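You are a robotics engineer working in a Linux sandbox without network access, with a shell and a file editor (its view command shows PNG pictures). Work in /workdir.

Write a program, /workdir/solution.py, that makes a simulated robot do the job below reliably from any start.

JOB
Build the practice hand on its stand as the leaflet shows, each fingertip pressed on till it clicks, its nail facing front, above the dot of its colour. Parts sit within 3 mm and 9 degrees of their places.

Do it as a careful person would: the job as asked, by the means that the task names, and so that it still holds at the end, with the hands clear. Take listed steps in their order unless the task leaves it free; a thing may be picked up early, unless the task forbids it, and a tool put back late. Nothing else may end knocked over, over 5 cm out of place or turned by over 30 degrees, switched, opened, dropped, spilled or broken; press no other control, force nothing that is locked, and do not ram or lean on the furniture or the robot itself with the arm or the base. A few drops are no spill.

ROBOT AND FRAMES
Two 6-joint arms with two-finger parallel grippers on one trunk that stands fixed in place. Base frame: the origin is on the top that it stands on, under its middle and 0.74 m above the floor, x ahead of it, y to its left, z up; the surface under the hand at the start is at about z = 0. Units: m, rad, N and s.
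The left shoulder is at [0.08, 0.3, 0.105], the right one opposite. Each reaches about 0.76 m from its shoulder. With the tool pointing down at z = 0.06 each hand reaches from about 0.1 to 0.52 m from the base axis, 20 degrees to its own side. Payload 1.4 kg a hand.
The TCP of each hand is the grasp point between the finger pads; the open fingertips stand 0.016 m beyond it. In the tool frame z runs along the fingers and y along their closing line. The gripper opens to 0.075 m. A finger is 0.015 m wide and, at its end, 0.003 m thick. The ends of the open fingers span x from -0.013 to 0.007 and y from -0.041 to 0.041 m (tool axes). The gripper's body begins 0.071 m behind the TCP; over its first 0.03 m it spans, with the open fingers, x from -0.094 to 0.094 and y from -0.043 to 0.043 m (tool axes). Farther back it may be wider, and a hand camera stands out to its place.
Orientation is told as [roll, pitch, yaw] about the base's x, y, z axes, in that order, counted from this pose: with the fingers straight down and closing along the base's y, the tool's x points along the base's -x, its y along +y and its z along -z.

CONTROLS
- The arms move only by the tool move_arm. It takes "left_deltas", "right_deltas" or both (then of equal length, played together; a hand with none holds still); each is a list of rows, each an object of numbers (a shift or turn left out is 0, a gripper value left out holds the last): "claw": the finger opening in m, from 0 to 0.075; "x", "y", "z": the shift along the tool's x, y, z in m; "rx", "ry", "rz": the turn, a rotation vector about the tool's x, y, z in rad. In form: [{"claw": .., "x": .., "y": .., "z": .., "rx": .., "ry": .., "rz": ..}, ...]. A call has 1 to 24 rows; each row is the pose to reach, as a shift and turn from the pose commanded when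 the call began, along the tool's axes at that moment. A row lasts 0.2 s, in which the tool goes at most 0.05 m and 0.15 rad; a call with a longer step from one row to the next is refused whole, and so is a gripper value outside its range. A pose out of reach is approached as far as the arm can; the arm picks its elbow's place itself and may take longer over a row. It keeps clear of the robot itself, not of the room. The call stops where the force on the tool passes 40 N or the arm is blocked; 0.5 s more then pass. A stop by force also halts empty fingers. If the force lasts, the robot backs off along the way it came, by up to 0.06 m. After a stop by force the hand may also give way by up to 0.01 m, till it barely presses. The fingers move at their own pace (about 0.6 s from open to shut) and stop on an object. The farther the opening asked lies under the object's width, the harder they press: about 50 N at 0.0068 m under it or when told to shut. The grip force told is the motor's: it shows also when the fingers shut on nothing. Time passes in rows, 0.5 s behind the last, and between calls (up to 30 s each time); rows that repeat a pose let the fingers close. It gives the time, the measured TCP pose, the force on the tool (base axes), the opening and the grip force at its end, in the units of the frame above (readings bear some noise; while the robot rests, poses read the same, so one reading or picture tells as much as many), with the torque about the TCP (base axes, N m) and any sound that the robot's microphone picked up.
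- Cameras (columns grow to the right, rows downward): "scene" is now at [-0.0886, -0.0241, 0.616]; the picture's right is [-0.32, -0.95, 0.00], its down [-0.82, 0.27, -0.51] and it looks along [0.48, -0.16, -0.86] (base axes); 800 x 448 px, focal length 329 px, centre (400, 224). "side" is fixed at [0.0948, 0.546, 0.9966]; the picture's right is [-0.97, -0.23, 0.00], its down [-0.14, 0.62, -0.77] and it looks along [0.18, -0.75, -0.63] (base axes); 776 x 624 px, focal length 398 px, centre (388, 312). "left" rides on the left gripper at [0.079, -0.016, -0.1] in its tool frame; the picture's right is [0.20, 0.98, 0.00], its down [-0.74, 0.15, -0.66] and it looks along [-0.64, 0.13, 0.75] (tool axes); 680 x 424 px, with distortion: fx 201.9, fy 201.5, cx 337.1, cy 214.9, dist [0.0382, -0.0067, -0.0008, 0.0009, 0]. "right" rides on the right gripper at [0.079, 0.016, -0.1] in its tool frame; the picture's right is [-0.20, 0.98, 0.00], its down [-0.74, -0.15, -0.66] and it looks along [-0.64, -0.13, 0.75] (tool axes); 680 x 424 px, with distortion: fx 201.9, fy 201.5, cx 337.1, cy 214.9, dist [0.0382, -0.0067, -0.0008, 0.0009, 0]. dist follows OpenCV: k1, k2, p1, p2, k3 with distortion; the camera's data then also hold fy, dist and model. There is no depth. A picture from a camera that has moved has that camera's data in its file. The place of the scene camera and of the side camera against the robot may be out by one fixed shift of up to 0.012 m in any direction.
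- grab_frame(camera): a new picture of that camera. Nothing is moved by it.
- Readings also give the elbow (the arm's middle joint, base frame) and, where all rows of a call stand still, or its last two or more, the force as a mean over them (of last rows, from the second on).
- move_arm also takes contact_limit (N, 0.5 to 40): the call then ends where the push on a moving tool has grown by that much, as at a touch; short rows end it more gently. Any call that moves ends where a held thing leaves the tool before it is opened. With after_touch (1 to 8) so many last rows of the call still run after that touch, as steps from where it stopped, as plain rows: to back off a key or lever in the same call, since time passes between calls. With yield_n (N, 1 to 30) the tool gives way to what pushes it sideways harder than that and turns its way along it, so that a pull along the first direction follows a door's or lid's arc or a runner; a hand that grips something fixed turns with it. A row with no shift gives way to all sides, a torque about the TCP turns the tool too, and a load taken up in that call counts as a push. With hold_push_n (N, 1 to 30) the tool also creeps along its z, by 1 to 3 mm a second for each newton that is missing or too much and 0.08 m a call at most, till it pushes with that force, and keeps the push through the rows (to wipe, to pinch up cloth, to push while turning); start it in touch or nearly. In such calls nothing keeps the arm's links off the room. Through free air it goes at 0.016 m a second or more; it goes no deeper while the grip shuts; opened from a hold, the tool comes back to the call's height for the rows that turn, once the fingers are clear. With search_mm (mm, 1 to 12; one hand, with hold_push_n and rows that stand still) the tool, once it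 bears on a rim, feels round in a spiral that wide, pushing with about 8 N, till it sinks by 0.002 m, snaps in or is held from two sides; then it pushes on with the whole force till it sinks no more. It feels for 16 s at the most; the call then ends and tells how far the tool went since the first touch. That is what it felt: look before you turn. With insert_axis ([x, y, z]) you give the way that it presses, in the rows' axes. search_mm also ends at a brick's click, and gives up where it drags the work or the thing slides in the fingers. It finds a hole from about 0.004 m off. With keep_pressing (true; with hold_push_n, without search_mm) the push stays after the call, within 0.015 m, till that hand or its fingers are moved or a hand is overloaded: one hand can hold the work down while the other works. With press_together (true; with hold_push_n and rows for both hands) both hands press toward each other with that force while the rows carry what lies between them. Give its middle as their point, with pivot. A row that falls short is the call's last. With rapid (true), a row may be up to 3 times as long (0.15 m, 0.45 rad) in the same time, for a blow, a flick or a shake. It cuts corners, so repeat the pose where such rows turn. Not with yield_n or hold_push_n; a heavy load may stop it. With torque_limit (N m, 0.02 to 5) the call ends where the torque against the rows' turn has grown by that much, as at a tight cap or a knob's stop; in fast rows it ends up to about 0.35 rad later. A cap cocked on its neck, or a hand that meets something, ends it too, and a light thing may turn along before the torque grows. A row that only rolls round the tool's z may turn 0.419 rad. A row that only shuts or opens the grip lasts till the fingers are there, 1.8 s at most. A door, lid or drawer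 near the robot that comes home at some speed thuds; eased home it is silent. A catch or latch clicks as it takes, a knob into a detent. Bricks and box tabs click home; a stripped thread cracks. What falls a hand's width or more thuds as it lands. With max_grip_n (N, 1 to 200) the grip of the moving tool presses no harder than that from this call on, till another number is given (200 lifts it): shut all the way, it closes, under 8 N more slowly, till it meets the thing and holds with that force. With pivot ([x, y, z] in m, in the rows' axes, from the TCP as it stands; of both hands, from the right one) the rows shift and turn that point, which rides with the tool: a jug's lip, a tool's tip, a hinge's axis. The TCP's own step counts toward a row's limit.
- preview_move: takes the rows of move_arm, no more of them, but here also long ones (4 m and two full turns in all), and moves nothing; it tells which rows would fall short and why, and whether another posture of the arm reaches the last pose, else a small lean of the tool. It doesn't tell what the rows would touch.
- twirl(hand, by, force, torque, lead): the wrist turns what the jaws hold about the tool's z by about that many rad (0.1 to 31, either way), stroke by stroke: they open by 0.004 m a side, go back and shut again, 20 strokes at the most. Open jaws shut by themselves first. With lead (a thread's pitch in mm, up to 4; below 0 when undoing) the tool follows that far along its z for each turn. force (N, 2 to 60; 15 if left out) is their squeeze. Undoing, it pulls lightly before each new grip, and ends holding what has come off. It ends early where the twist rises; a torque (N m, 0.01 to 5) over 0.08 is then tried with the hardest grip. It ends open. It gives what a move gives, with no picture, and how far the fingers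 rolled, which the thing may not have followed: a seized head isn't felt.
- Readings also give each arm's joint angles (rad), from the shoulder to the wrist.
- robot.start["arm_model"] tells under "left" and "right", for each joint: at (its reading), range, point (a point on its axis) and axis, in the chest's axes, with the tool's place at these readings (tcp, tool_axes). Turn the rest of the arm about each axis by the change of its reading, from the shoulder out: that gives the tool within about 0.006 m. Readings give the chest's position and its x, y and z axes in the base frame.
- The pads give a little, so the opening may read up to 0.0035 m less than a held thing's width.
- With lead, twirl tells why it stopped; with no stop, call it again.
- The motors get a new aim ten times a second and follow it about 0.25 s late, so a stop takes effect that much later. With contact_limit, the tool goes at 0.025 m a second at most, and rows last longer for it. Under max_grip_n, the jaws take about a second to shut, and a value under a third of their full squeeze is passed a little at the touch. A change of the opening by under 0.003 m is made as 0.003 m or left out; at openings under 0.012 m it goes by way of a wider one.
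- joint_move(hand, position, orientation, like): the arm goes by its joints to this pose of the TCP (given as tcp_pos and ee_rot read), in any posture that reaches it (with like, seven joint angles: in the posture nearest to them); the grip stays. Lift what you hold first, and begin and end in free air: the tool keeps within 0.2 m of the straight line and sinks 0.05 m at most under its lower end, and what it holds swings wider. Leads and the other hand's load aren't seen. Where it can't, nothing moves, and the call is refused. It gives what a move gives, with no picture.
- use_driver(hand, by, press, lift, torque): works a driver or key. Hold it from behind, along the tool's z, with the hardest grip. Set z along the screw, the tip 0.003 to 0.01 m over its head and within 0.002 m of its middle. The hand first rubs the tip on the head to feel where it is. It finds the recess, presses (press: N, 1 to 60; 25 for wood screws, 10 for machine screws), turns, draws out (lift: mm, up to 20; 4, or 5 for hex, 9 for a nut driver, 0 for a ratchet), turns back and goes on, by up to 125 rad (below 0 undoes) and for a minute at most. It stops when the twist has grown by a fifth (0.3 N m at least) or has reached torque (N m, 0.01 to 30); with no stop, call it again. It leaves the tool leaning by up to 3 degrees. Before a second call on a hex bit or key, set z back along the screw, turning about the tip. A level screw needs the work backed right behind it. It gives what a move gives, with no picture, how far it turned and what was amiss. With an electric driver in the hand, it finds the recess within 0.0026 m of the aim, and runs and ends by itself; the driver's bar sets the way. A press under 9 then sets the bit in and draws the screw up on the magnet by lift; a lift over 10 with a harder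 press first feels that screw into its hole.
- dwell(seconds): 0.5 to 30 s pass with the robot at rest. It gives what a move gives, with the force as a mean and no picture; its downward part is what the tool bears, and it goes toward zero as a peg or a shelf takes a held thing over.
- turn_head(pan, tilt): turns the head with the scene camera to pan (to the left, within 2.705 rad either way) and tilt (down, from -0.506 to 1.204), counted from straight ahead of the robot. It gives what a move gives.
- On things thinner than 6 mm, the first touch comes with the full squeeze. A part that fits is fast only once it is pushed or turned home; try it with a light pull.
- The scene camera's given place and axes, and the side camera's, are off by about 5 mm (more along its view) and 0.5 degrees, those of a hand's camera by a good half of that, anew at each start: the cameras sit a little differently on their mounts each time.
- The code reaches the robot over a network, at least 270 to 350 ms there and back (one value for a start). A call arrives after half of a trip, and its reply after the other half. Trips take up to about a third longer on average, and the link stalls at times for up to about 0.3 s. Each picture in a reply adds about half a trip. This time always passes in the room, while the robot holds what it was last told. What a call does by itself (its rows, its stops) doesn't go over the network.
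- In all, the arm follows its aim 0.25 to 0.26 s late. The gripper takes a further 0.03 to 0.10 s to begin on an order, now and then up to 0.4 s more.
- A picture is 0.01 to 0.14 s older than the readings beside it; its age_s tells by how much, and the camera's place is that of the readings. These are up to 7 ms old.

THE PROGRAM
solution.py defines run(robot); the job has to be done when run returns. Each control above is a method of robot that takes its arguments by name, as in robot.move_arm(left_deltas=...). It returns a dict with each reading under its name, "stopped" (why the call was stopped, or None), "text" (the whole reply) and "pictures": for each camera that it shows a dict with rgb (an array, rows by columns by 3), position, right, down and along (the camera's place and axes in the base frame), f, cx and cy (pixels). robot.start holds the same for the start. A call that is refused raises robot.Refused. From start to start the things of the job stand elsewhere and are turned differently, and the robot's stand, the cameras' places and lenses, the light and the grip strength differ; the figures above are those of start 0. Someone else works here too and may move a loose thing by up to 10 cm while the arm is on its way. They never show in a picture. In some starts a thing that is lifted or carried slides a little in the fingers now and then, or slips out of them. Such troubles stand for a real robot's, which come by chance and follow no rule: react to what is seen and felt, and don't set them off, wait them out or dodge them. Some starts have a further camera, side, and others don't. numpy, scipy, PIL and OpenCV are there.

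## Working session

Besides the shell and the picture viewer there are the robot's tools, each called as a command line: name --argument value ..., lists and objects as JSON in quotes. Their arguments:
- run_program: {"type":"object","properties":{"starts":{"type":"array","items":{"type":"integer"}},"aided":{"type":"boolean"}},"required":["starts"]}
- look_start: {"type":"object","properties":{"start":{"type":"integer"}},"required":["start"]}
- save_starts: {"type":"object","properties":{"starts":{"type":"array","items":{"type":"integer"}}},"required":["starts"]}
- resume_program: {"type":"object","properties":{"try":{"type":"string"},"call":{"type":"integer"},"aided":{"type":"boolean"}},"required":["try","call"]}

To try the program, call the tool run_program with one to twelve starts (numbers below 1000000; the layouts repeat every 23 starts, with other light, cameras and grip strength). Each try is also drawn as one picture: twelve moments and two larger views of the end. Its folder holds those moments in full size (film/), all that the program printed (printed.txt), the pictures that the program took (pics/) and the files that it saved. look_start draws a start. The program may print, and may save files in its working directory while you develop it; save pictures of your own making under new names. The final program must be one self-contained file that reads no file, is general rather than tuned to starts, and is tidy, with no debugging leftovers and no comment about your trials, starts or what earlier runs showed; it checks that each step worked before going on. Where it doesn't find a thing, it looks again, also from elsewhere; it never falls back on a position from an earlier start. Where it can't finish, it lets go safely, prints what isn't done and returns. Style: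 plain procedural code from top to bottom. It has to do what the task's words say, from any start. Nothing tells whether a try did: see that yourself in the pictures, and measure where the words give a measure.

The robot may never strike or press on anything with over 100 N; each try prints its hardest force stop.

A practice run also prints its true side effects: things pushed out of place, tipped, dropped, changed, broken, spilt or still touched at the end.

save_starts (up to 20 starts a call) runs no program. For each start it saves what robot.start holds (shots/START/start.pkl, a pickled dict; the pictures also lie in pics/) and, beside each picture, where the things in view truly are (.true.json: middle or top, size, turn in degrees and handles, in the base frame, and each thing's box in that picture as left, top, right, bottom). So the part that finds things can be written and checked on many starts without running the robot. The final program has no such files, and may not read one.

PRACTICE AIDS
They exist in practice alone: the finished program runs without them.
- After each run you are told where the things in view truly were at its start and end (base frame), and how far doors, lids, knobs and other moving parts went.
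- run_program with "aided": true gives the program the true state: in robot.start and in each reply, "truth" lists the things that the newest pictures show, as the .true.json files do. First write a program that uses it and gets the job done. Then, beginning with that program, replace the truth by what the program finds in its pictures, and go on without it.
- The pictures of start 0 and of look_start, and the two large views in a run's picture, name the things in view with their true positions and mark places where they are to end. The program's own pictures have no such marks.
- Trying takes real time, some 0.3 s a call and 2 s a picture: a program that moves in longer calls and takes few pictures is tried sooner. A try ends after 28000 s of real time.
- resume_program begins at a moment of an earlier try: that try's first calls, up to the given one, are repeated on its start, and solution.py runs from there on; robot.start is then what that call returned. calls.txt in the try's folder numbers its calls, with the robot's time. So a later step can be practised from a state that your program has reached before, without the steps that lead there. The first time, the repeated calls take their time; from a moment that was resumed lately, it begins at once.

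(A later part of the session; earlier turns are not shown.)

```bash
cd /workdir; cat src/g_room.py src/h_move.py
```

```text
# ---------------------------------------------------------------- keeping clear of things

def jaw_balls():
    balls = []
    for z in (16, 12, 8, 3, -2, -8, -14, -21, -29, -38, -47, -56, -65):
        back, front, thin, thick = (np.interp(z, JAW[:, 0], JAW[:, k]) for k in range(1, 5))
        for t in np.linspace(0, 1, int((front - back) / (5 if z > -15 else 11)) + 2):
            balls += [(back + t * (front - back), y, z, 0) for y in (0, thin + t * (thick - thin))]
    return np.array(balls) * MM


def string_of_balls(a, b, count):
    return np.linspace(a, b, count) * MM


JAW_BALLS = jaw_balls()
BODY_BALLS = np.vstack([string_of_balls((x, -44, -79, 12), (x, 44, -79, 12), 6) for x in (-86, -66, -46, -26, -6)]
                       + [string_of_balls((-44, 0, -110, 34), (-44, 0, -185, 34), 4), string_of_balls((-88, -25, -98, 13), (-88, 25, -98, 13), 3)])
CAMERA_BALLS = string_of_balls((-15, 0, -135, 8), (65, 16, -120, 8), 6), string_of_balls((88, 17, -113, 24), (0, 0, 0, 0), 1)
LINK_BALLS = {1: string_of_balls((0, 0, 0, 55), (0, 0, 264, 48), 7),
              2: np.vstack([string_of_balls((-55, 0, 20, 42), (-60, 0, 245, 38), 7)]),
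              3: string_of_balls((-15, 0, 74, 34), (-80, 0, 74, 34), 3)}


def gripper_balls(hand, gap):
    """Balls (x, y, z, radius) that cover the gripper, in the tool's axes."""
    jaw = JAW_BALLS + [0, gap / 2, 0, 0]
    return np.vstack([jaw, jaw * [1, -1, 1, 1], BODY_BALLS, np.vstack(CAMERA_BALLS) * [1, -SIDE[hand], 1, 1]])


def balls_at(T, balls):
    places = balls[:, :3] @ np.swapaxes(T[..., :3, :3], -1, -2) + T[..., None, :3, 3]
    return np.concatenate([places, np.broadcast_to(balls[:, 3:], places.shape[:-1] + (1,))], -1)


def arm_balls(foot, q):
    frames = link_frames(foot, q)
    return np.concatenate([balls_at(frames[k], balls) for k, balls in LINK_BALLS.items()], -2)


def distance(lofts, points):
    """How far points lie outside the lofts; below zero inside."""
    nearest = np.full(len(points), np.inf)
    x, y, z = points.T
    for rows in lofts:
        a, b, r, x0, y0 = (np.interp(z, rows[:, 0], rows[:, k]) if np.ptp(rows[:, k]) else rows[0, k] for k in range(1, 6))
        u, v = abs(x - x0) - a + r, abs(y - y0) - b + r
        side = np.hypot(np.maximum(u, 0), np.maximum(v, 0)) + np.minimum(np.maximum(u, v), 0) - r
        end = np.maximum(rows[0, 0] - z, z - rows[-1, 0])
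        nearest = np.minimum(nearest, np.hypot(np.maximum(side, 0), np.maximum(end, 0)) + np.minimum(np.maximum(side, end), 0))
    return nearest


def obstacle(shape, T, margin=0.0):
    return dict(lofts=shape['lofts'], middle=carry(T, shape['centre']), radius=shape['radius'], back=inverse(T), margin=margin)


def clearance(obstacles, balls, enough=0.03):
    """For each set of balls (sets, balls, 4) the least room to the obstacles, up to what is enough."""
    room = np.full(len(balls), enough)
    middle = balls[..., :3].mean(1)
    radius = (norm(balls[..., :3] - middle[:, None]) + balls[..., 3]).max(1)
    for thing in obstacles:
        reach = thing['radius'] + thing['margin'] + enough
        near = np.flatnonzero(norm(middle - thing['middle']) < radius + reach)
        row, column = np.nonzero(((balls[near, :, :3] - thing['middle']) ** 2).sum(-1) < (balls[near, :, 3] + reach) ** 2)
        if len(row):
            close = balls[near[row], column]
            np.minimum.at(room, near[row], distance(thing['lofts'], carry(thing['back'], close[:, :3])) - close[:, 3] - thing['margin'])
    return room


def post(x, y, low, high, radius):
    """An upright cylinder as an obstacle."""
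    half = (high - low) / 2
    lofts = [loft([(-half, radius, radius, radius), (half, radius, radius, radius)])]
    return obstacle(dict(lofts=lofts, centre=np.zeros(3), radius=np.hypot(half, radius)), shift(x, y, low + half))


def rides_on(job, name, carrier):
    while name not in (carrier, None, *HANDS):
        name = job['things'][name]['on']
    return name == carrier


def surroundings(job, hand, without=()):
    """What an arm has to keep clear of."""
    other = HANDS[1 - HANDS.index(hand)]
    things = [obstacle(SHAPES[name], where(job, name)) for name in known(job) if name not in without and not rides_on(job, name, hand)]
    balls = [arm_balls(foot_of(job, other), joints_of(job, other)), balls_at(where(job, other), OTHER_HAND)]
    robot = [post(x, y, z - r, z + r, r) for x, y, z, r in np.vstack(balls)] + [post(0.06, 0.3 * SIDE[other], 0, 0.1, 0.06)]
    return things + robot + job['room'] + CAMERA_POLE


def load_balls(name, held):
    """Points on a part that has pose `held` in the tool's axes."""
    bulk = SHAPES[name]['bulk']
    _, keep = np.unique(np.rint(bulk / 0.005), axis=0, return_index=True)
    return np.c_[carry(held, bulk[keep]), np.zeros(len(keep))]


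def room_for(job, hand, q, balls, obstacles, enough=0.03):
    """The room that the arm, and the balls that ride on its tool, have at joint angles q (n, 6); -1 out of range."""
    room, read = np.full(len(q), -1.0), q - misreading(job['arms'][hand])
    fine = np.flatnonzero(np.all((read > LOWEST + 0.03) & (read < HIGHEST - 0.03), 1))
    foot, own_foot = foot_of(job, hand), [post(0.06, 0.3 * SIDE[hand], 0, 0.11, 0.07)]
    for k in range(0, len(fine), 200):
        rows = fine[k:k + 200]
        links, tool = arm_balls(foot, q[rows]), forward(foot, q[rows])
        bulky = balls_at(tool, OTHER_HAND)[:, :, None]
        itself = (norm(bulky[..., :3] - links[:, None, :7, :3]) - bulky[..., 3] - links[:, None, :7, 3]).min((1, 2))
        placed = balls_at(tool, balls)
        above_table = np.minimum(*[(b[..., 2] - b[..., 3]).min(1) for b in (placed, links)])
        wrist = carry(inverse(foot), (tool @ inverse(TCP))[:, :3, 3])
        off_axis = wrist[:, 0] * np.cos(q[rows, 0]) + wrist[:, 1] * np.sin(q[rows, 0]) - 0.045
        refused = [norm((read[rows] - each) * JOINT_REACH) - 0.02 for each in job['arms'][hand]['refused']]
        room[rows] = np.min([clearance(obstacles + own_foot, placed, enough), clearance(obstacles, links, enough), itself + 0.012, above_table, off_axis, *refused], 0)
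    return room


OTHER_HAND = np.array([(0, 0, -5, 45), (-40, 0, -60, 70), (-44, 0, -150, 45), (85, 0, -113, 40), (25, 0, -128, 25)]) * MM
CAMERA_POLE = [post(0, 0, 0, 0.03, 0.05)] + [post(-0.22 * z, 0, z, z + 0.1, 0.045) for z in np.arange(0, 0.6, 0.1)]


# ---------------------------------------------------------------- moving
# A joint stays behind its aim by its friction, so each aim is set ahead by the lag last seen in that direction.

PLAY = np.array([8, 19, 18, 21, 21, 13]) * 0.001
STICKING = 0.0025
ROW_KEYS = ('x', 'y', 'z', 'rx', 'ry', 'rz')
JOINT_SETS = [np.flatnonzero(k >> np.arange(6) & 1) for k in range(64)]


def require(condition, trouble):
    if not condition:
        raise RuntimeError(trouble)


def take_aim(job, hand):
    """Set the arm's aim to where the arm is, so that it is known again."""
    reading, arm = job['reading'], job['arms'][hand]
    arm.update(aim=arm['read'], effort=np.zeros(6))
    try:
        note(job, job['robot'].joint_move(hand=hand, position=list(reading[hand + '_tcp_pos']), orientation=list(reading[hand + '_ee_rot'])))
        arm['aim_known'] = True
    except job['robot'].Refused:
        arm['aim_known'] = False


def send(job, hand, aims, claw=None, stride=1.0, **options):
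    """Take the arm's aim through these joint angles, with rows added where a step is too long for one."""
    arm, steps = job['arms'][hand], []
    require(np.isfinite(aims).all(), 'a pose is out of reach')
    aims = [arm['aim'], *np.clip(aims, LOWEST + 0.004, HIGHEST - 0.004)]
    for a, b in zip(aims, aims[1:]):
        step = offset(forward(FOOT[hand], a), forward(FOOT[hand], b))
        count = int(max(norm(step[:3]) / 0.042, norm(step[3:]) / 0.13, abs(b - a).max() / 0.25) / stride) + 1
        steps += list(np.linspace(a, b, count + 1)[1:])
    for k in range(0, len(steps), 24):
        now = forward(FOOT[hand], arm['aim'])
        rows = [dict(zip(ROW_KEYS, offset(now, T).tolist())) for T in forward(FOOT[hand], np.array(steps[k:k + 24]))]
        rows = rows if claw is None else [dict(row, claw=float(np.clip(claw, 0, 0.075))) for row in rows]
        note(job, job['robot'].move_arm(**{hand + '_deltas': rows}, **options))
        arm['aim'], text = steps[k:k + 24][-1], job['reading']['text']
        stopped = job['reading']['stopped'] or ('it fell short' if 'short by' in text else None)
        job['clicks'] += 'click' in text or 'snap' in text
        if stopped:
            arm['refused'].append(arm['read'])
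            take_aim(job, hand)
        require(not stopped, f'the move was stopped ({stopped})')


def lag_of(arm, way):
    """The lead that joints need to go their way (1 or -1), or to rest midway (0)."""
    return arm['lag'].mean(0) + way * np.diff(arm['lag'], axis=0)[0] / 2


def follow(job, hand, path, claw=None, stride=1.0):
    """Take the links through these angles and leave them at rest."""
    arm, path = job['arms'][hand], np.array(path)
    require(np.isfinite(path).all(), 'a pose is out of reach')
    last, going, way, aims = joints_of(job, hand), np.zeros(6), arm['way'], []
    for q, read in zip(path, path - misreading(arm) - sag(path)):
        moving = (abs(q - last) > 0.0008) | (np.sign(q - last) == going)
        going, last = np.where(moving, np.sign(q - last), going), np.where(moving, q, last)
        way = np.where(going == 0, way, going)
        aims.append(read + BACKLASH * way + lag_of(arm, going))
    wanted = aims[-1] - lag_of(arm, going)
    arm.update(way=way, effort=np.zeros(6))
    send(job, hand, aims + aims[-1:] * 2 + [wanted + lag_of(arm, 0)], claw, stride)
    short = np.clip(wanted - arm['read'], -0.008, 0.008)
    arm['lag'] += 0.4 * short * np.array([going < 0, going > 0])
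    arm['lag'] = np.clip(arm['lag'], PLAY * [[-2.0], [0.1]], PLAY * [[-0.1], [2.0]])


def straight(job, hand, T, step=0.006):
    """Joint angles that take the tool from where it is to T in a straight line."""
    now = where(job, hand)
    way, about = T[:3, 3] - now[:3, 3], offset(now, T)[3:]
    count = int(max(norm(way) / step, norm(about) / (6 * step))) + 1
    return backward(foot_of(job, hand), np.array([pose(now[:3, :3] @ turn(about * t), now[:3, 3] + way * t) for t in np.arange(1, count + 1) / count]))


def trim(job, hand, riding, goal, allowed, times=4):
    """Bring a pose that rides on the tool to the goal by turning few joints, since each one stops a little off."""
    for _ in range(times):
        q, T = joints_of(job, hand), where(job, hand) @ riding
        error, slopes = offset(T, goal) / allowed, joint_slopes(foot_of(job, hand), q, T) / allowed[:, None]
        best, least = np.zeros(6), error @ error - 1
        for joints in JOINT_SETS[1:]:
            change = np.zeros(6)
            change[joints] = np.linalg.lstsq(slopes[:, joints], error, rcond=None)[0]
            left = norm(error - slopes @ change) ** 2 + ((0.7 * STICKING * slopes[:, joints]) ** 2).sum() + (norm(change) / 0.05) ** 2
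            if left < least:
                best, least = change, left
        if not best.any():
            return
        follow(job, hand, [q + best])


def bear(job, hand, riding, steps):
    """Push with a point that rides on the tool: each step is a pose for it and a force and torque in its axes."""
    arm, foot, aims = job['arms'][hand], foot_of(job, hand), []
    for T, wrench in steps:
        q, above = backward(foot, np.array([T, T @ shift(0, 0, 0.004)]) @ inverse(riding))
        require(np.isfinite([q, above]).all(), 'a pose is out of reach')
        arm.update(effort=joint_slopes(foot, q, T).T @ wrench, way=np.sign(q - above))
        aims.append(q - misreading(arm) - sag(q, arm['effort']) + BACKLASH * arm['way'] + lag_of(arm, np.clip((q - above) / 0.003, -1, 1)) + arm['effort'] / STIFFNESS)
    send(job, hand, aims)


def relax(job, hand):
    """Stop pushing, and leave the links where they are."""
    arm = job['arms'][hand]
    read = arm['read'] + arm['sag'] - sag(arm['read'])
    arm['effort'] = np.zeros(6)
    send(job, hand, [read + lag_of(arm, 0)] * 2)
```

```bash
cd /workdir; cat src/i_plan.py src/j_find.py src/j_plates.py
```

```text
# ---------------------------------------------------------------- finding ways

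FREE = 0.022
JOINT_REACH = np.array([0.45, 0.45, 0.4, 0.27, 0.2, 0.14])


def carried_balls(job, hand, gap):
    held = job['arms'][hand]['holds']
    balls = gripper_balls(hand, gap)
    return balls if held is None else np.vstack([balls, load_balls(held, job['things'][held]['pose'])])


def between(a, b, step=0.012):
    return np.linspace(a, b, int(norm((b - a) * JOINT_REACH) / step) + 2)


def way_out(job, hand, q, gap):
    """The straight way (joint angles, from q on) that leads best from a tight spot into free air."""
    foot, balls, obstacles = foot_of(job, hand), carried_balls(job, hand, gap), surroundings(job, hand)
    T, steps = forward(foot, q), np.arange(0, 0.125, 0.007)
    inward = unit((foot[:3, 3] - T[:3, 3]) * [1, 1, 0])
    best, most = q[None], -np.inf
    for way in (-T[:3, 2], EZ - T[:3, 2], EZ, EZ + inward, EZ - inward, EZ - T[:3, 2] - T[:3, 0], EZ - T[:3, 2] + T[:3, 0]):
        chain = backward(foot, np.array([moved(T, d * unit(way)) for d in steps]))
        room = room_for(job, hand, chain, balls, obstacles, FREE)
        worst = np.minimum.accumulate(room)
        gain = np.where(worst >= min(0.5 * room[0], room[0] - 0.001), room + 3 * (worst - room[0]) - 0.04 * steps, -np.inf)
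        if gain.max() > most + 0.002:
            best, most = chain[:gain.argmax() + 1], gain.max()
        if most > FREE - 0.004:
            break
    return best


def find_way(job, hand, start, goal, gap):
    """Corners (joint angles) of a free way from start to goal; None if none is found."""
    foot, random = foot_of(job, hand), job['random']
    balls, obstacles = carried_balls(job, hand, gap), surroundings(job, hand)
    misread = misreading(job['arms'][hand])
    ends = np.clip([start, goal], LOWEST + misread + 0.031, HIGHEST + misread - 0.031)
    slack = room_for(job, hand, ends, balls, obstacles)
    slack = np.minimum(0.7 * slack, slack - 0.001)

    def is_free(q):
        need = (slack + 0.12 * norm((q[:, None] - ends) * JOINT_REACH)).min(1)
        return room_for(job, hand, q, balls, obstacles) >= np.minimum(need, 0.027)

    if is_free(between(*ends)).all():
        return list(ends)
    nodes = [backward(foot, np.array([moved(T, d * way) for T in forward(foot, ends) for way in (EZ, -T[:3, 2]) for d in (0.03, 0.06, 0.12)]))]
    for count in (150, 500):
        share = random.uniform(-0.3, 1.3, (count, 1)).clip(0, 1)
        nodes.append(ends[0] + share * (goal - ends[0]) + random.uniform(0.15, 1, (count, 1)) * random.normal([0, -0.2, -0.2, -0.2, 0, 0], 0.45, (count, 6)))
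        q = np.vstack(nodes)
        q = q[~np.isnan(q).any(1)]
        q = np.vstack([ends, q[is_free(q)]])
        length, checked = norm((q[:, None] - q) * JOINT_REACH) ** 1.2 + 0.04, set()
        for _ in range(count):
            cost, before = dijkstra(length, indices=0, return_predecessors=True)
            if np.isinf(cost[1]):
                break
            chain = [1]
            while chain[0] != 0:
                chain.insert(0, before[chain[0]])
            for a, b in zip(chain, chain[1:]):
                if (a, b) not in checked and not is_free(between(q[a], q[b])).all():
                    length[a, b] = length[b, a] = 0
                    break
                checked.add((a, b))
            else:
                return list(q[chain])
    return None


def get_clear(job, hand):
    """Leave a tight spot."""
    chain = way_out(job, hand, joints_of(job, hand), job['arms'][hand]['gap'])
    if len(chain) > 1:
        follow(job, hand, chain[1:])


def travel(job, hand, goal, claw=None):
    """Take the arm to the goal (joint angles) through free air."""
    get_clear(job, hand)
    corners = find_way(job, hand, joints_of(job, hand), goal, max(job['arms'][hand]['gap'], claw or 0))
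    require(corners is not None, 'there is no free way')
    follow(job, hand, [q for a, b in zip(corners, corners[1:]) for q in [*between(a, b, 0.045)[1:], b]], claw)


# ---------------------------------------------------------------- choosing grips

def half_width(name, z, around):
    """Half the width of a part's body at height z (mm), along a line turned from front-to-back."""
    rows = SHAPES[name]['lofts'][0] / MM
    a, b, r = (np.interp(z, rows[:, 0], rows[:, k]) for k in (1, 2, 3))
    return (a - r) * abs(np.sin(around * DEG)) + (b - r) * abs(np.cos(around * DEG)) + r


def grip_spots(name):
    """Where a part can be held: height (mm), turn of the closing line from front-to-back (degrees), depth in the jaws (mm), cost."""
    if name == 'wrist':
        return [(z, around, depth, around / 90) for z in (32, 22) for around in (0, 90) for depth in (1, 8)]
    if name == 'palm':
        return [(z, 0, depth, cost) for z, cost in ((68, 0), (52, 0.1), (36, 0.4)) for depth in (1, 8)]
    if name in FINGERS:
        spots = [(FINGERS[name][0] - 7, 9, 0.3), (FINGERS[name][0] - 13, 6, 0.1), (0.6 * FINGERS[name][0], 2, 0)]
    else:
        spots = [(11, 7, 0), (14, 10, 0.2)]
    return [(z, around, depth, cost + 0.5 * abs(np.sin(2 * around * DEG))) for z, depth, cost in spots for around in range(-75, 91, 15)]


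def grips_on(name):
    """Tool poses in a part's axes that hold it, with the width between the jaws and a cost for each."""
    tools, widths, costs = [], [], []
    for z, around, depth, cost in grip_spots(name):
        for half_turn in (0, 180):
            for tilt in (*range(-120, -20, 10), *range(-20, 61, 5), *range(70, 121, 10)):
                tools.append(shift(0, 0, z * MM) @ spin(EZ, (around + half_turn) * DEG) @ spin(EY, -tilt * DEG)
                             @ pose(POINTING_DOWN) @ shift((0.5 + 0.2 * depth) * MM, 0, -depth * MM))
                widths.append(round(4 * half_width(name, z, around)) / 2 * MM)
                costs.append(cost + ((tilt - 10) / 60) ** 2)
    grips = dict(tool=np.array(tools), width=np.array(widths), cost=np.array(costs))
    fits = np.zeros(len(tools), bool)
    for width in np.unique(widths):
        balls = balls_at(grips['tool'][grips['width'] == width], gripper_balls('left', width + 0.008))
        fits[grips['width'] == width] = clearance([obstacle(SHAPES[name], np.eye(4))], balls, 0.01) > 0.0015
    return {key: value[fits] for key, value in grips.items()}


BACK_OFF = 0.022


def peg_length(name):
    return abs(peg_of(name)[2]) * MM


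def grip_room(job, hand, grips, at, way_out, slack, obstacles):
    """The room that each grip leaves with the part at pose `at`: coming with open jaws, and leaving with it along way_out."""
    foot, tools = foot_of(job, hand), at @ grips['tool']
    stages = [(tools, slack), (tools @ shift(0, 0, -BACK_OFF), slack), (shift(*way_out) @ tools, -0.001), (tools @ shift(0, 0, -BACK_OFF / 2), slack)]
    angles = [backward(foot, T) for T, _ in stages]
    read = np.array(angles) - misreading(job['arms'][hand])
    ease = np.minimum(read - LOWEST, HIGHEST - read).min((0, 2))
    room = np.where(ease > 0.04, 0.012, -1.0)
    for q, (_, opening) in zip(angles, stages):
        for width in np.unique(grips['width']):
            rows = np.flatnonzero((room > 0) & (grips['width'] == width))
            room[rows] = np.minimum(room[rows], room_for(job, hand, q[rows], gripper_balls(hand, width + 2 * opening), obstacles, 0.012))
    return room, np.nan_to_num(ease), angles[0]


# ---------------------------------------------------------------- finding things

PARKED = {hand: np.array([0.9 * SIDE[hand], -0.45, 1.35, 1.2, 0, 0]) for hand in HANDS}
SURVEYS = {hand: [np.array([swivel * SIDE[hand], -0.1, 1.3, 1.5, 0.55 * side * SIDE[hand], -1.95 * side * SIDE[hand]])
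                  for swivel, side in ((1.3, 1), (0.6, 1), (-0.1, 1), (-0.75, 1), (-0.5, -1), (0.4, -1))] for hand in HANDS}


def rise(job, hand):
    """Lift the tool straight up, to above everything on the table."""
    now, q = where(job, hand), joints_of(job, hand)
    across = turn(EZ * q[0])[:, 1]
    height = np.linspace(0, max(0.34 - now[2, 3], 0), 12)[1:]
    follow(job, hand, backward(foot_of(job, hand), np.array([pose(turn(-across * 3.6 * h) @ now[:3, :3], now[:3, 3] + h * EZ) for h in height])))


def swing_to(job, hand, goal):
    """Go from one high posture to another, with the jaws kept up on the way."""
    path = between(joints_of(job, hand), goal, 0.04)[1:]
    path[:-1, 3] = np.minimum(path[:-1, 3], 1.1 + 0.25 * abs(path[:-1, 5]))
    follow(job, hand, path)


def viewpoint(job, hand, target, distance, side):
    """Joint angles that show the target to the hand's camera from about that side (a unit vector); None if there are none."""
    random, count = job['random'], 1200
    back = unit(side + random.normal(0, 0.15, (count, 3)))
    ray = unit(np.c_[random.uniform(-0.5, 0.5, count), random.uniform(-0.55, 0, count), np.ones(count)])

    def axes(z, other):
        x = unit(np.cross(other, z))
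        return np.stack([x, np.cross(z, x), z], -1)

    cameras = np.tile(np.eye(4), (count, 1, 1))
    cameras[:, :3, :3] = axes(-back, random.normal(size=(count, 3))) @ axes(ray, EY).transpose(0, 2, 1)
    cameras[:, :3, 3] = target + distance * back
    q = backward(foot_of(job, hand), cameras @ inverse(mount_of(job, hand)))
    room = room_for(job, hand, q, carried_balls(job, hand, job['arms'][hand]['gap']), surroundings(job, hand))
    cost = 2 * norm(back - side) + norm((q - joints_of(job, hand)) * JOINT_REACH) + 0.5 * norm(ray - unit(EZ - 0.25 * EY))
    return q[np.where(room > FREE, cost, np.inf).argmin()] if (room > FREE).any() else None


# ---------------------------------------------------------------- maps of the table

def level_grid(middle, half, step, z):
    t = np.arange(-half, half + step / 2, step)
    return np.stack(np.broadcast_arrays(middle[0] + t, middle[1] + t[:, None], z), -1)


def add_known(job, view):
    """Note in a view how far the known things are at each pixel, and which colour they have there."""
    h, w = view['valid'].shape
    uv = np.stack(np.meshgrid(np.arange(0.5, w, 2), np.arange(0.5, h, 2)), -1)
    depth, colour, _ = cast_all(scene_in_camera(job, view['hand']), rays_at(view, uv.reshape(-1, 2)))
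    depth, colour = (cv2.resize(x.reshape(uv.shape[:2]).astype(np.float32), (w, h), interpolation=cv2.INTER_NEAREST) for x in (depth.clip(0, 9), colour))
    view.update(colour=colour, free=np.where(grown(colour == DARK, 6) | (view['valid'] < 3), np.float32(0), depth))


def grown(mask, by):
    return cv2.dilate(mask.astype(np.uint8), cv2.getStructuringElement(cv2.MORPH_ELLIPSE, (2 * by + 1,) * 2)) > 0


def seen_at(view, points, image):
    """The values of an image where points of the base frame show in a view; nan where they are hidden."""
    local = carry(inverse(view['camera']), points)
    uv = pixels(view, local).clip(-9, 9999)
    return np.where((sample(view['free'], uv) > local[..., 2] - 0.004) & (local[..., 2] > 0.02), sample(image, uv), np.float32('nan'))


def patch_mean(layer, step, x, y, a, b):
    """For each cell of a map, the mean over a patch of half sides a, b that lies at x, y from it."""
    x, y, a, b = (round(value / step) for value in (x, y, a, b))
    return cv2.warpAffine(cv2.blur(layer, (2 * a + 1, 2 * b + 1)), np.float32([[1, 0, -x], [0, 1, -y]]), layer.shape)


def best_places(grid, layers, pattern, angles, count):
    """Slide and turn a pattern over maps on a grid; gives its best places as (score, pose)."""
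    n, step, scores = len(grid), grid[0, 1, 0] - grid[0, 0, 0], []
    for angle in angles:
        M = cv2.getRotationMatrix2D(((n - 1) / 2,) * 2, angle, 1)
        score = pattern([cv2.warpAffine(layer, M, (n, n)) for layer in layers], step)
        scores.append(cv2.warpAffine(score, M, (n, n), flags=cv2.WARP_INVERSE_MAP | cv2.INTER_LINEAR))
    best, places = np.max(scores, 0), []
    for _ in range(count):
        at = np.unravel_index(best.argmax(), best.shape)
        places.append((best[at], pose(turn(EZ * DEG * angles[np.argmax([score[at] for score in scores])]), grid[at])))
        best[norm(grid - grid[at]) < 0.12] = -np.inf
    return places


# ---------------------------------------------------------------- finding the leaflet, the stand and the holders

def dots_pattern(layers, step):
    return np.mean([patch_mean(layer, step, x * MM, -36 * MM, 0.004, 0.004) for layer, (x, _, _) in zip(layers, SOCKETS.values())], 0)


def holder_pattern(layers, step):
    """Four straight edges that are darker on their inner side, and nothing but grey and skin between them."""
    light, shown, foreign = layers
    score = -1.5 * patch_mean(foreign, step, 0, 0, 0.09, 0.11)
    for axis, out, along in ((1, 0.105, 0.11), (0, 0.125, 0.09)):
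        rise, askew = (np.roll(light, -1, k) - np.roll(light, 1, k) for k in (axis, 1 - axis))
        sure = np.roll(shown, -1, axis) * np.roll(shown, 1, axis) > 0.99
        for side in (-1, 1):
            edge = np.where(sure, ramp(side * rise - 2 * abs(askew), 0.02, 0.1), np.float32(0.2))
            edge = cv2.dilate(edge, np.ones((1, 5) if axis else (5, 1), np.uint8))
            score += patch_mean(edge, step, *((side * out, 0, 0, along) if axis else (0, side * out, along, 0))) / 4
    return score


def sight_plates(job, view):
    """Places at which a view seems to show a holder or a row of dots, with the names that they could have."""
    add_known(job, view)
    grid = level_grid(view['camera'][:3, 3], 0.56, 0.004, PLATES['stand'] * MM)
    dots = [np.nan_to_num(seen_at(view, grid, view['like'][colour]), nan=0.1) for colour, _ in TIPS.values()]
    stands = best_places(grid, dots, dots_pattern, range(0, 360, 6), 2)
    grid = grid * [1, 1, 0.4]
    light = view['like'][WHITE] / 4
    foreign = np.max([ramp(light, -0.2, -0.1), ramp(light, -1.0, -1.2), ramp(view['depth'], 0.15, 0.25)], 0) * ~grown(view['like'][SKIN] > 0.3, 1)
    layers = [np.nan_to_num(seen_at(view, grid, image)) for image in (light, np.ones_like(light), foreign)]
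    holders = best_places(grid, layers, holder_pattern, range(0, 180, 4), 3)
    sightings = [(score, T, HOLDERS) for score, T in holders]
    for score, T in stands:
        drawn_palm = seen_at(view, carry(T, on_leaflet(np.linspace((-25, 43), (45, 43), 15) * MM)), view['like'][SKIN])
        sightings.append((score, T, ('stand', 'leaflet') if np.nan_to_num(drawn_palm).mean() > 0.3 else ('stand',)))
    return [dict(score=score, pose=T, names=names, local=carry(inverse(view['camera']), T[:3, 3])) for score, T, names in sightings if score > 0.4]


def agreed(sightings, name, taken):
    """The sightings of a plate that agree best on one place which is not taken yet."""
    sightings = [each for each in sightings if name in each['names'] and all(norm(each['pose'][:2, 3] - T[:2, 3]) > 0.11 for T in taken)]
    fold, groups = 2 if name in HOLDERS else 1, []
    for lead in sightings:
        offsets = [offset(lead['pose'], each['pose']) for each in sightings]
        groups.append([lead] + [each for each, d in zip(sightings, offsets) if each is not lead and norm(d[:2]) < 0.085 and np.cos(fold * d[5]) > np.cos(fold * 0.3)])
    return max(groups, key=lambda group: sum(each['score'] - 0.4 for each in group) + group[0]['score'], default=[])


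def fit_all(job, shots, names=None):
    for view in revisit(job, shots):
        fit_view(job, view, names)


def find_plates(job, shots, names):
    """Find these plates in the pictures, and set the arms' cameras right by them."""
    sightings = [dict(each, shot=k) for k, view in enumerate(revisit(job, shots)) for each in sight_plates(job, view)]
    found = []
    for name in names:
        group = agreed(sightings, name, [where(job, other) for other in known(job) if other in PLATES])
        if len(group) > (name != 'leaflet'):
            put(job, name, None, pose(group[0]['pose'][:3, :3], [*group[0]['pose'][:2, 3], PLATES[name] * MM]), doubt(40, 6, 0.05, 0.1))
            found += [dict(each, name=name) for each in group]
    for k, view in enumerate(revisit(job, shots)):
        for each in [each for each in found if each['shot'] == k]:
            T = inverse(camera_of(job, view['hand'])) @ where(job, each['name'])
            noise = 0.007 ** 2 * np.eye(3) + 0.01 * np.outer(each['local'], each['local'])
            correct(job, T[:3, :3] @ slopes_in_camera(job, view['hand'], each['name'])[:3], each['local'] - T[:3, 3], noise)
    fit_all(job, shots)


def tell_holders(job, shots):
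    """The holders look alike, also when turned round: their sockets and the parts in them tell which is which."""
    places = [where(job, name) @ shift(0, 0, -PLATES[name] * MM) for name in HOLDERS]
    tries = [(name, T @ spin(EZ, half) @ shift(0, 0, PLATES[name] * MM)) for name in HOLDERS for T in places for half in (0, np.pi)]
    counts = [0] * len(tries)
    for view in revisit(job, shots):
        gripper = scene_in_camera(job, view['hand'])[-3:]
        for k, (name, T) in enumerate(tries):
            T = inverse(view['camera']) @ T
            bare, parts = [(SHAPES[name], T)] + gripper, [(SHAPES[part], T @ S) for part, (on, S) in STORES.items() if on == name]
            counts[k] = counts[k] + np.array([backing(view, bare, 0)] + [backing(view, parts + bare, n) for n in range(len(parts))])
    merit = np.reshape([np.maximum(share_of(each) - 0.2, 0).sum() for each in counts], (2, 2, 2))
    swapped = int(merit[0, 1].max() + merit[1, 0].max() > merit[0, 0].max() + merit[1, 1].max())
    for k, name in enumerate(HOLDERS):
        put(job, name, None, tries[4 * k + 2 * (k ^ swapped) + merit[k, k ^ swapped].argmax()][1], doubt(4, 1, 0.05, 0.1))


def find_stored(job, shots):
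    """Find the parts that are in their places on the holders."""
    for name, (on, T) in STORES.items():
        put(job, name, on, T, IN_SOCKET)
    fit_all(job, shots)
    order, counts = known(job), 0
    for view in revisit(job, shots):
        placed = scene_in_camera(job, view['hand'])
        counts = counts + np.array([backing(view, placed, order.index(name)) for name in STORES])
    for name, share in zip(STORES, share_of(counts)):
        if share < 0.35:
            forget(job, name)
```

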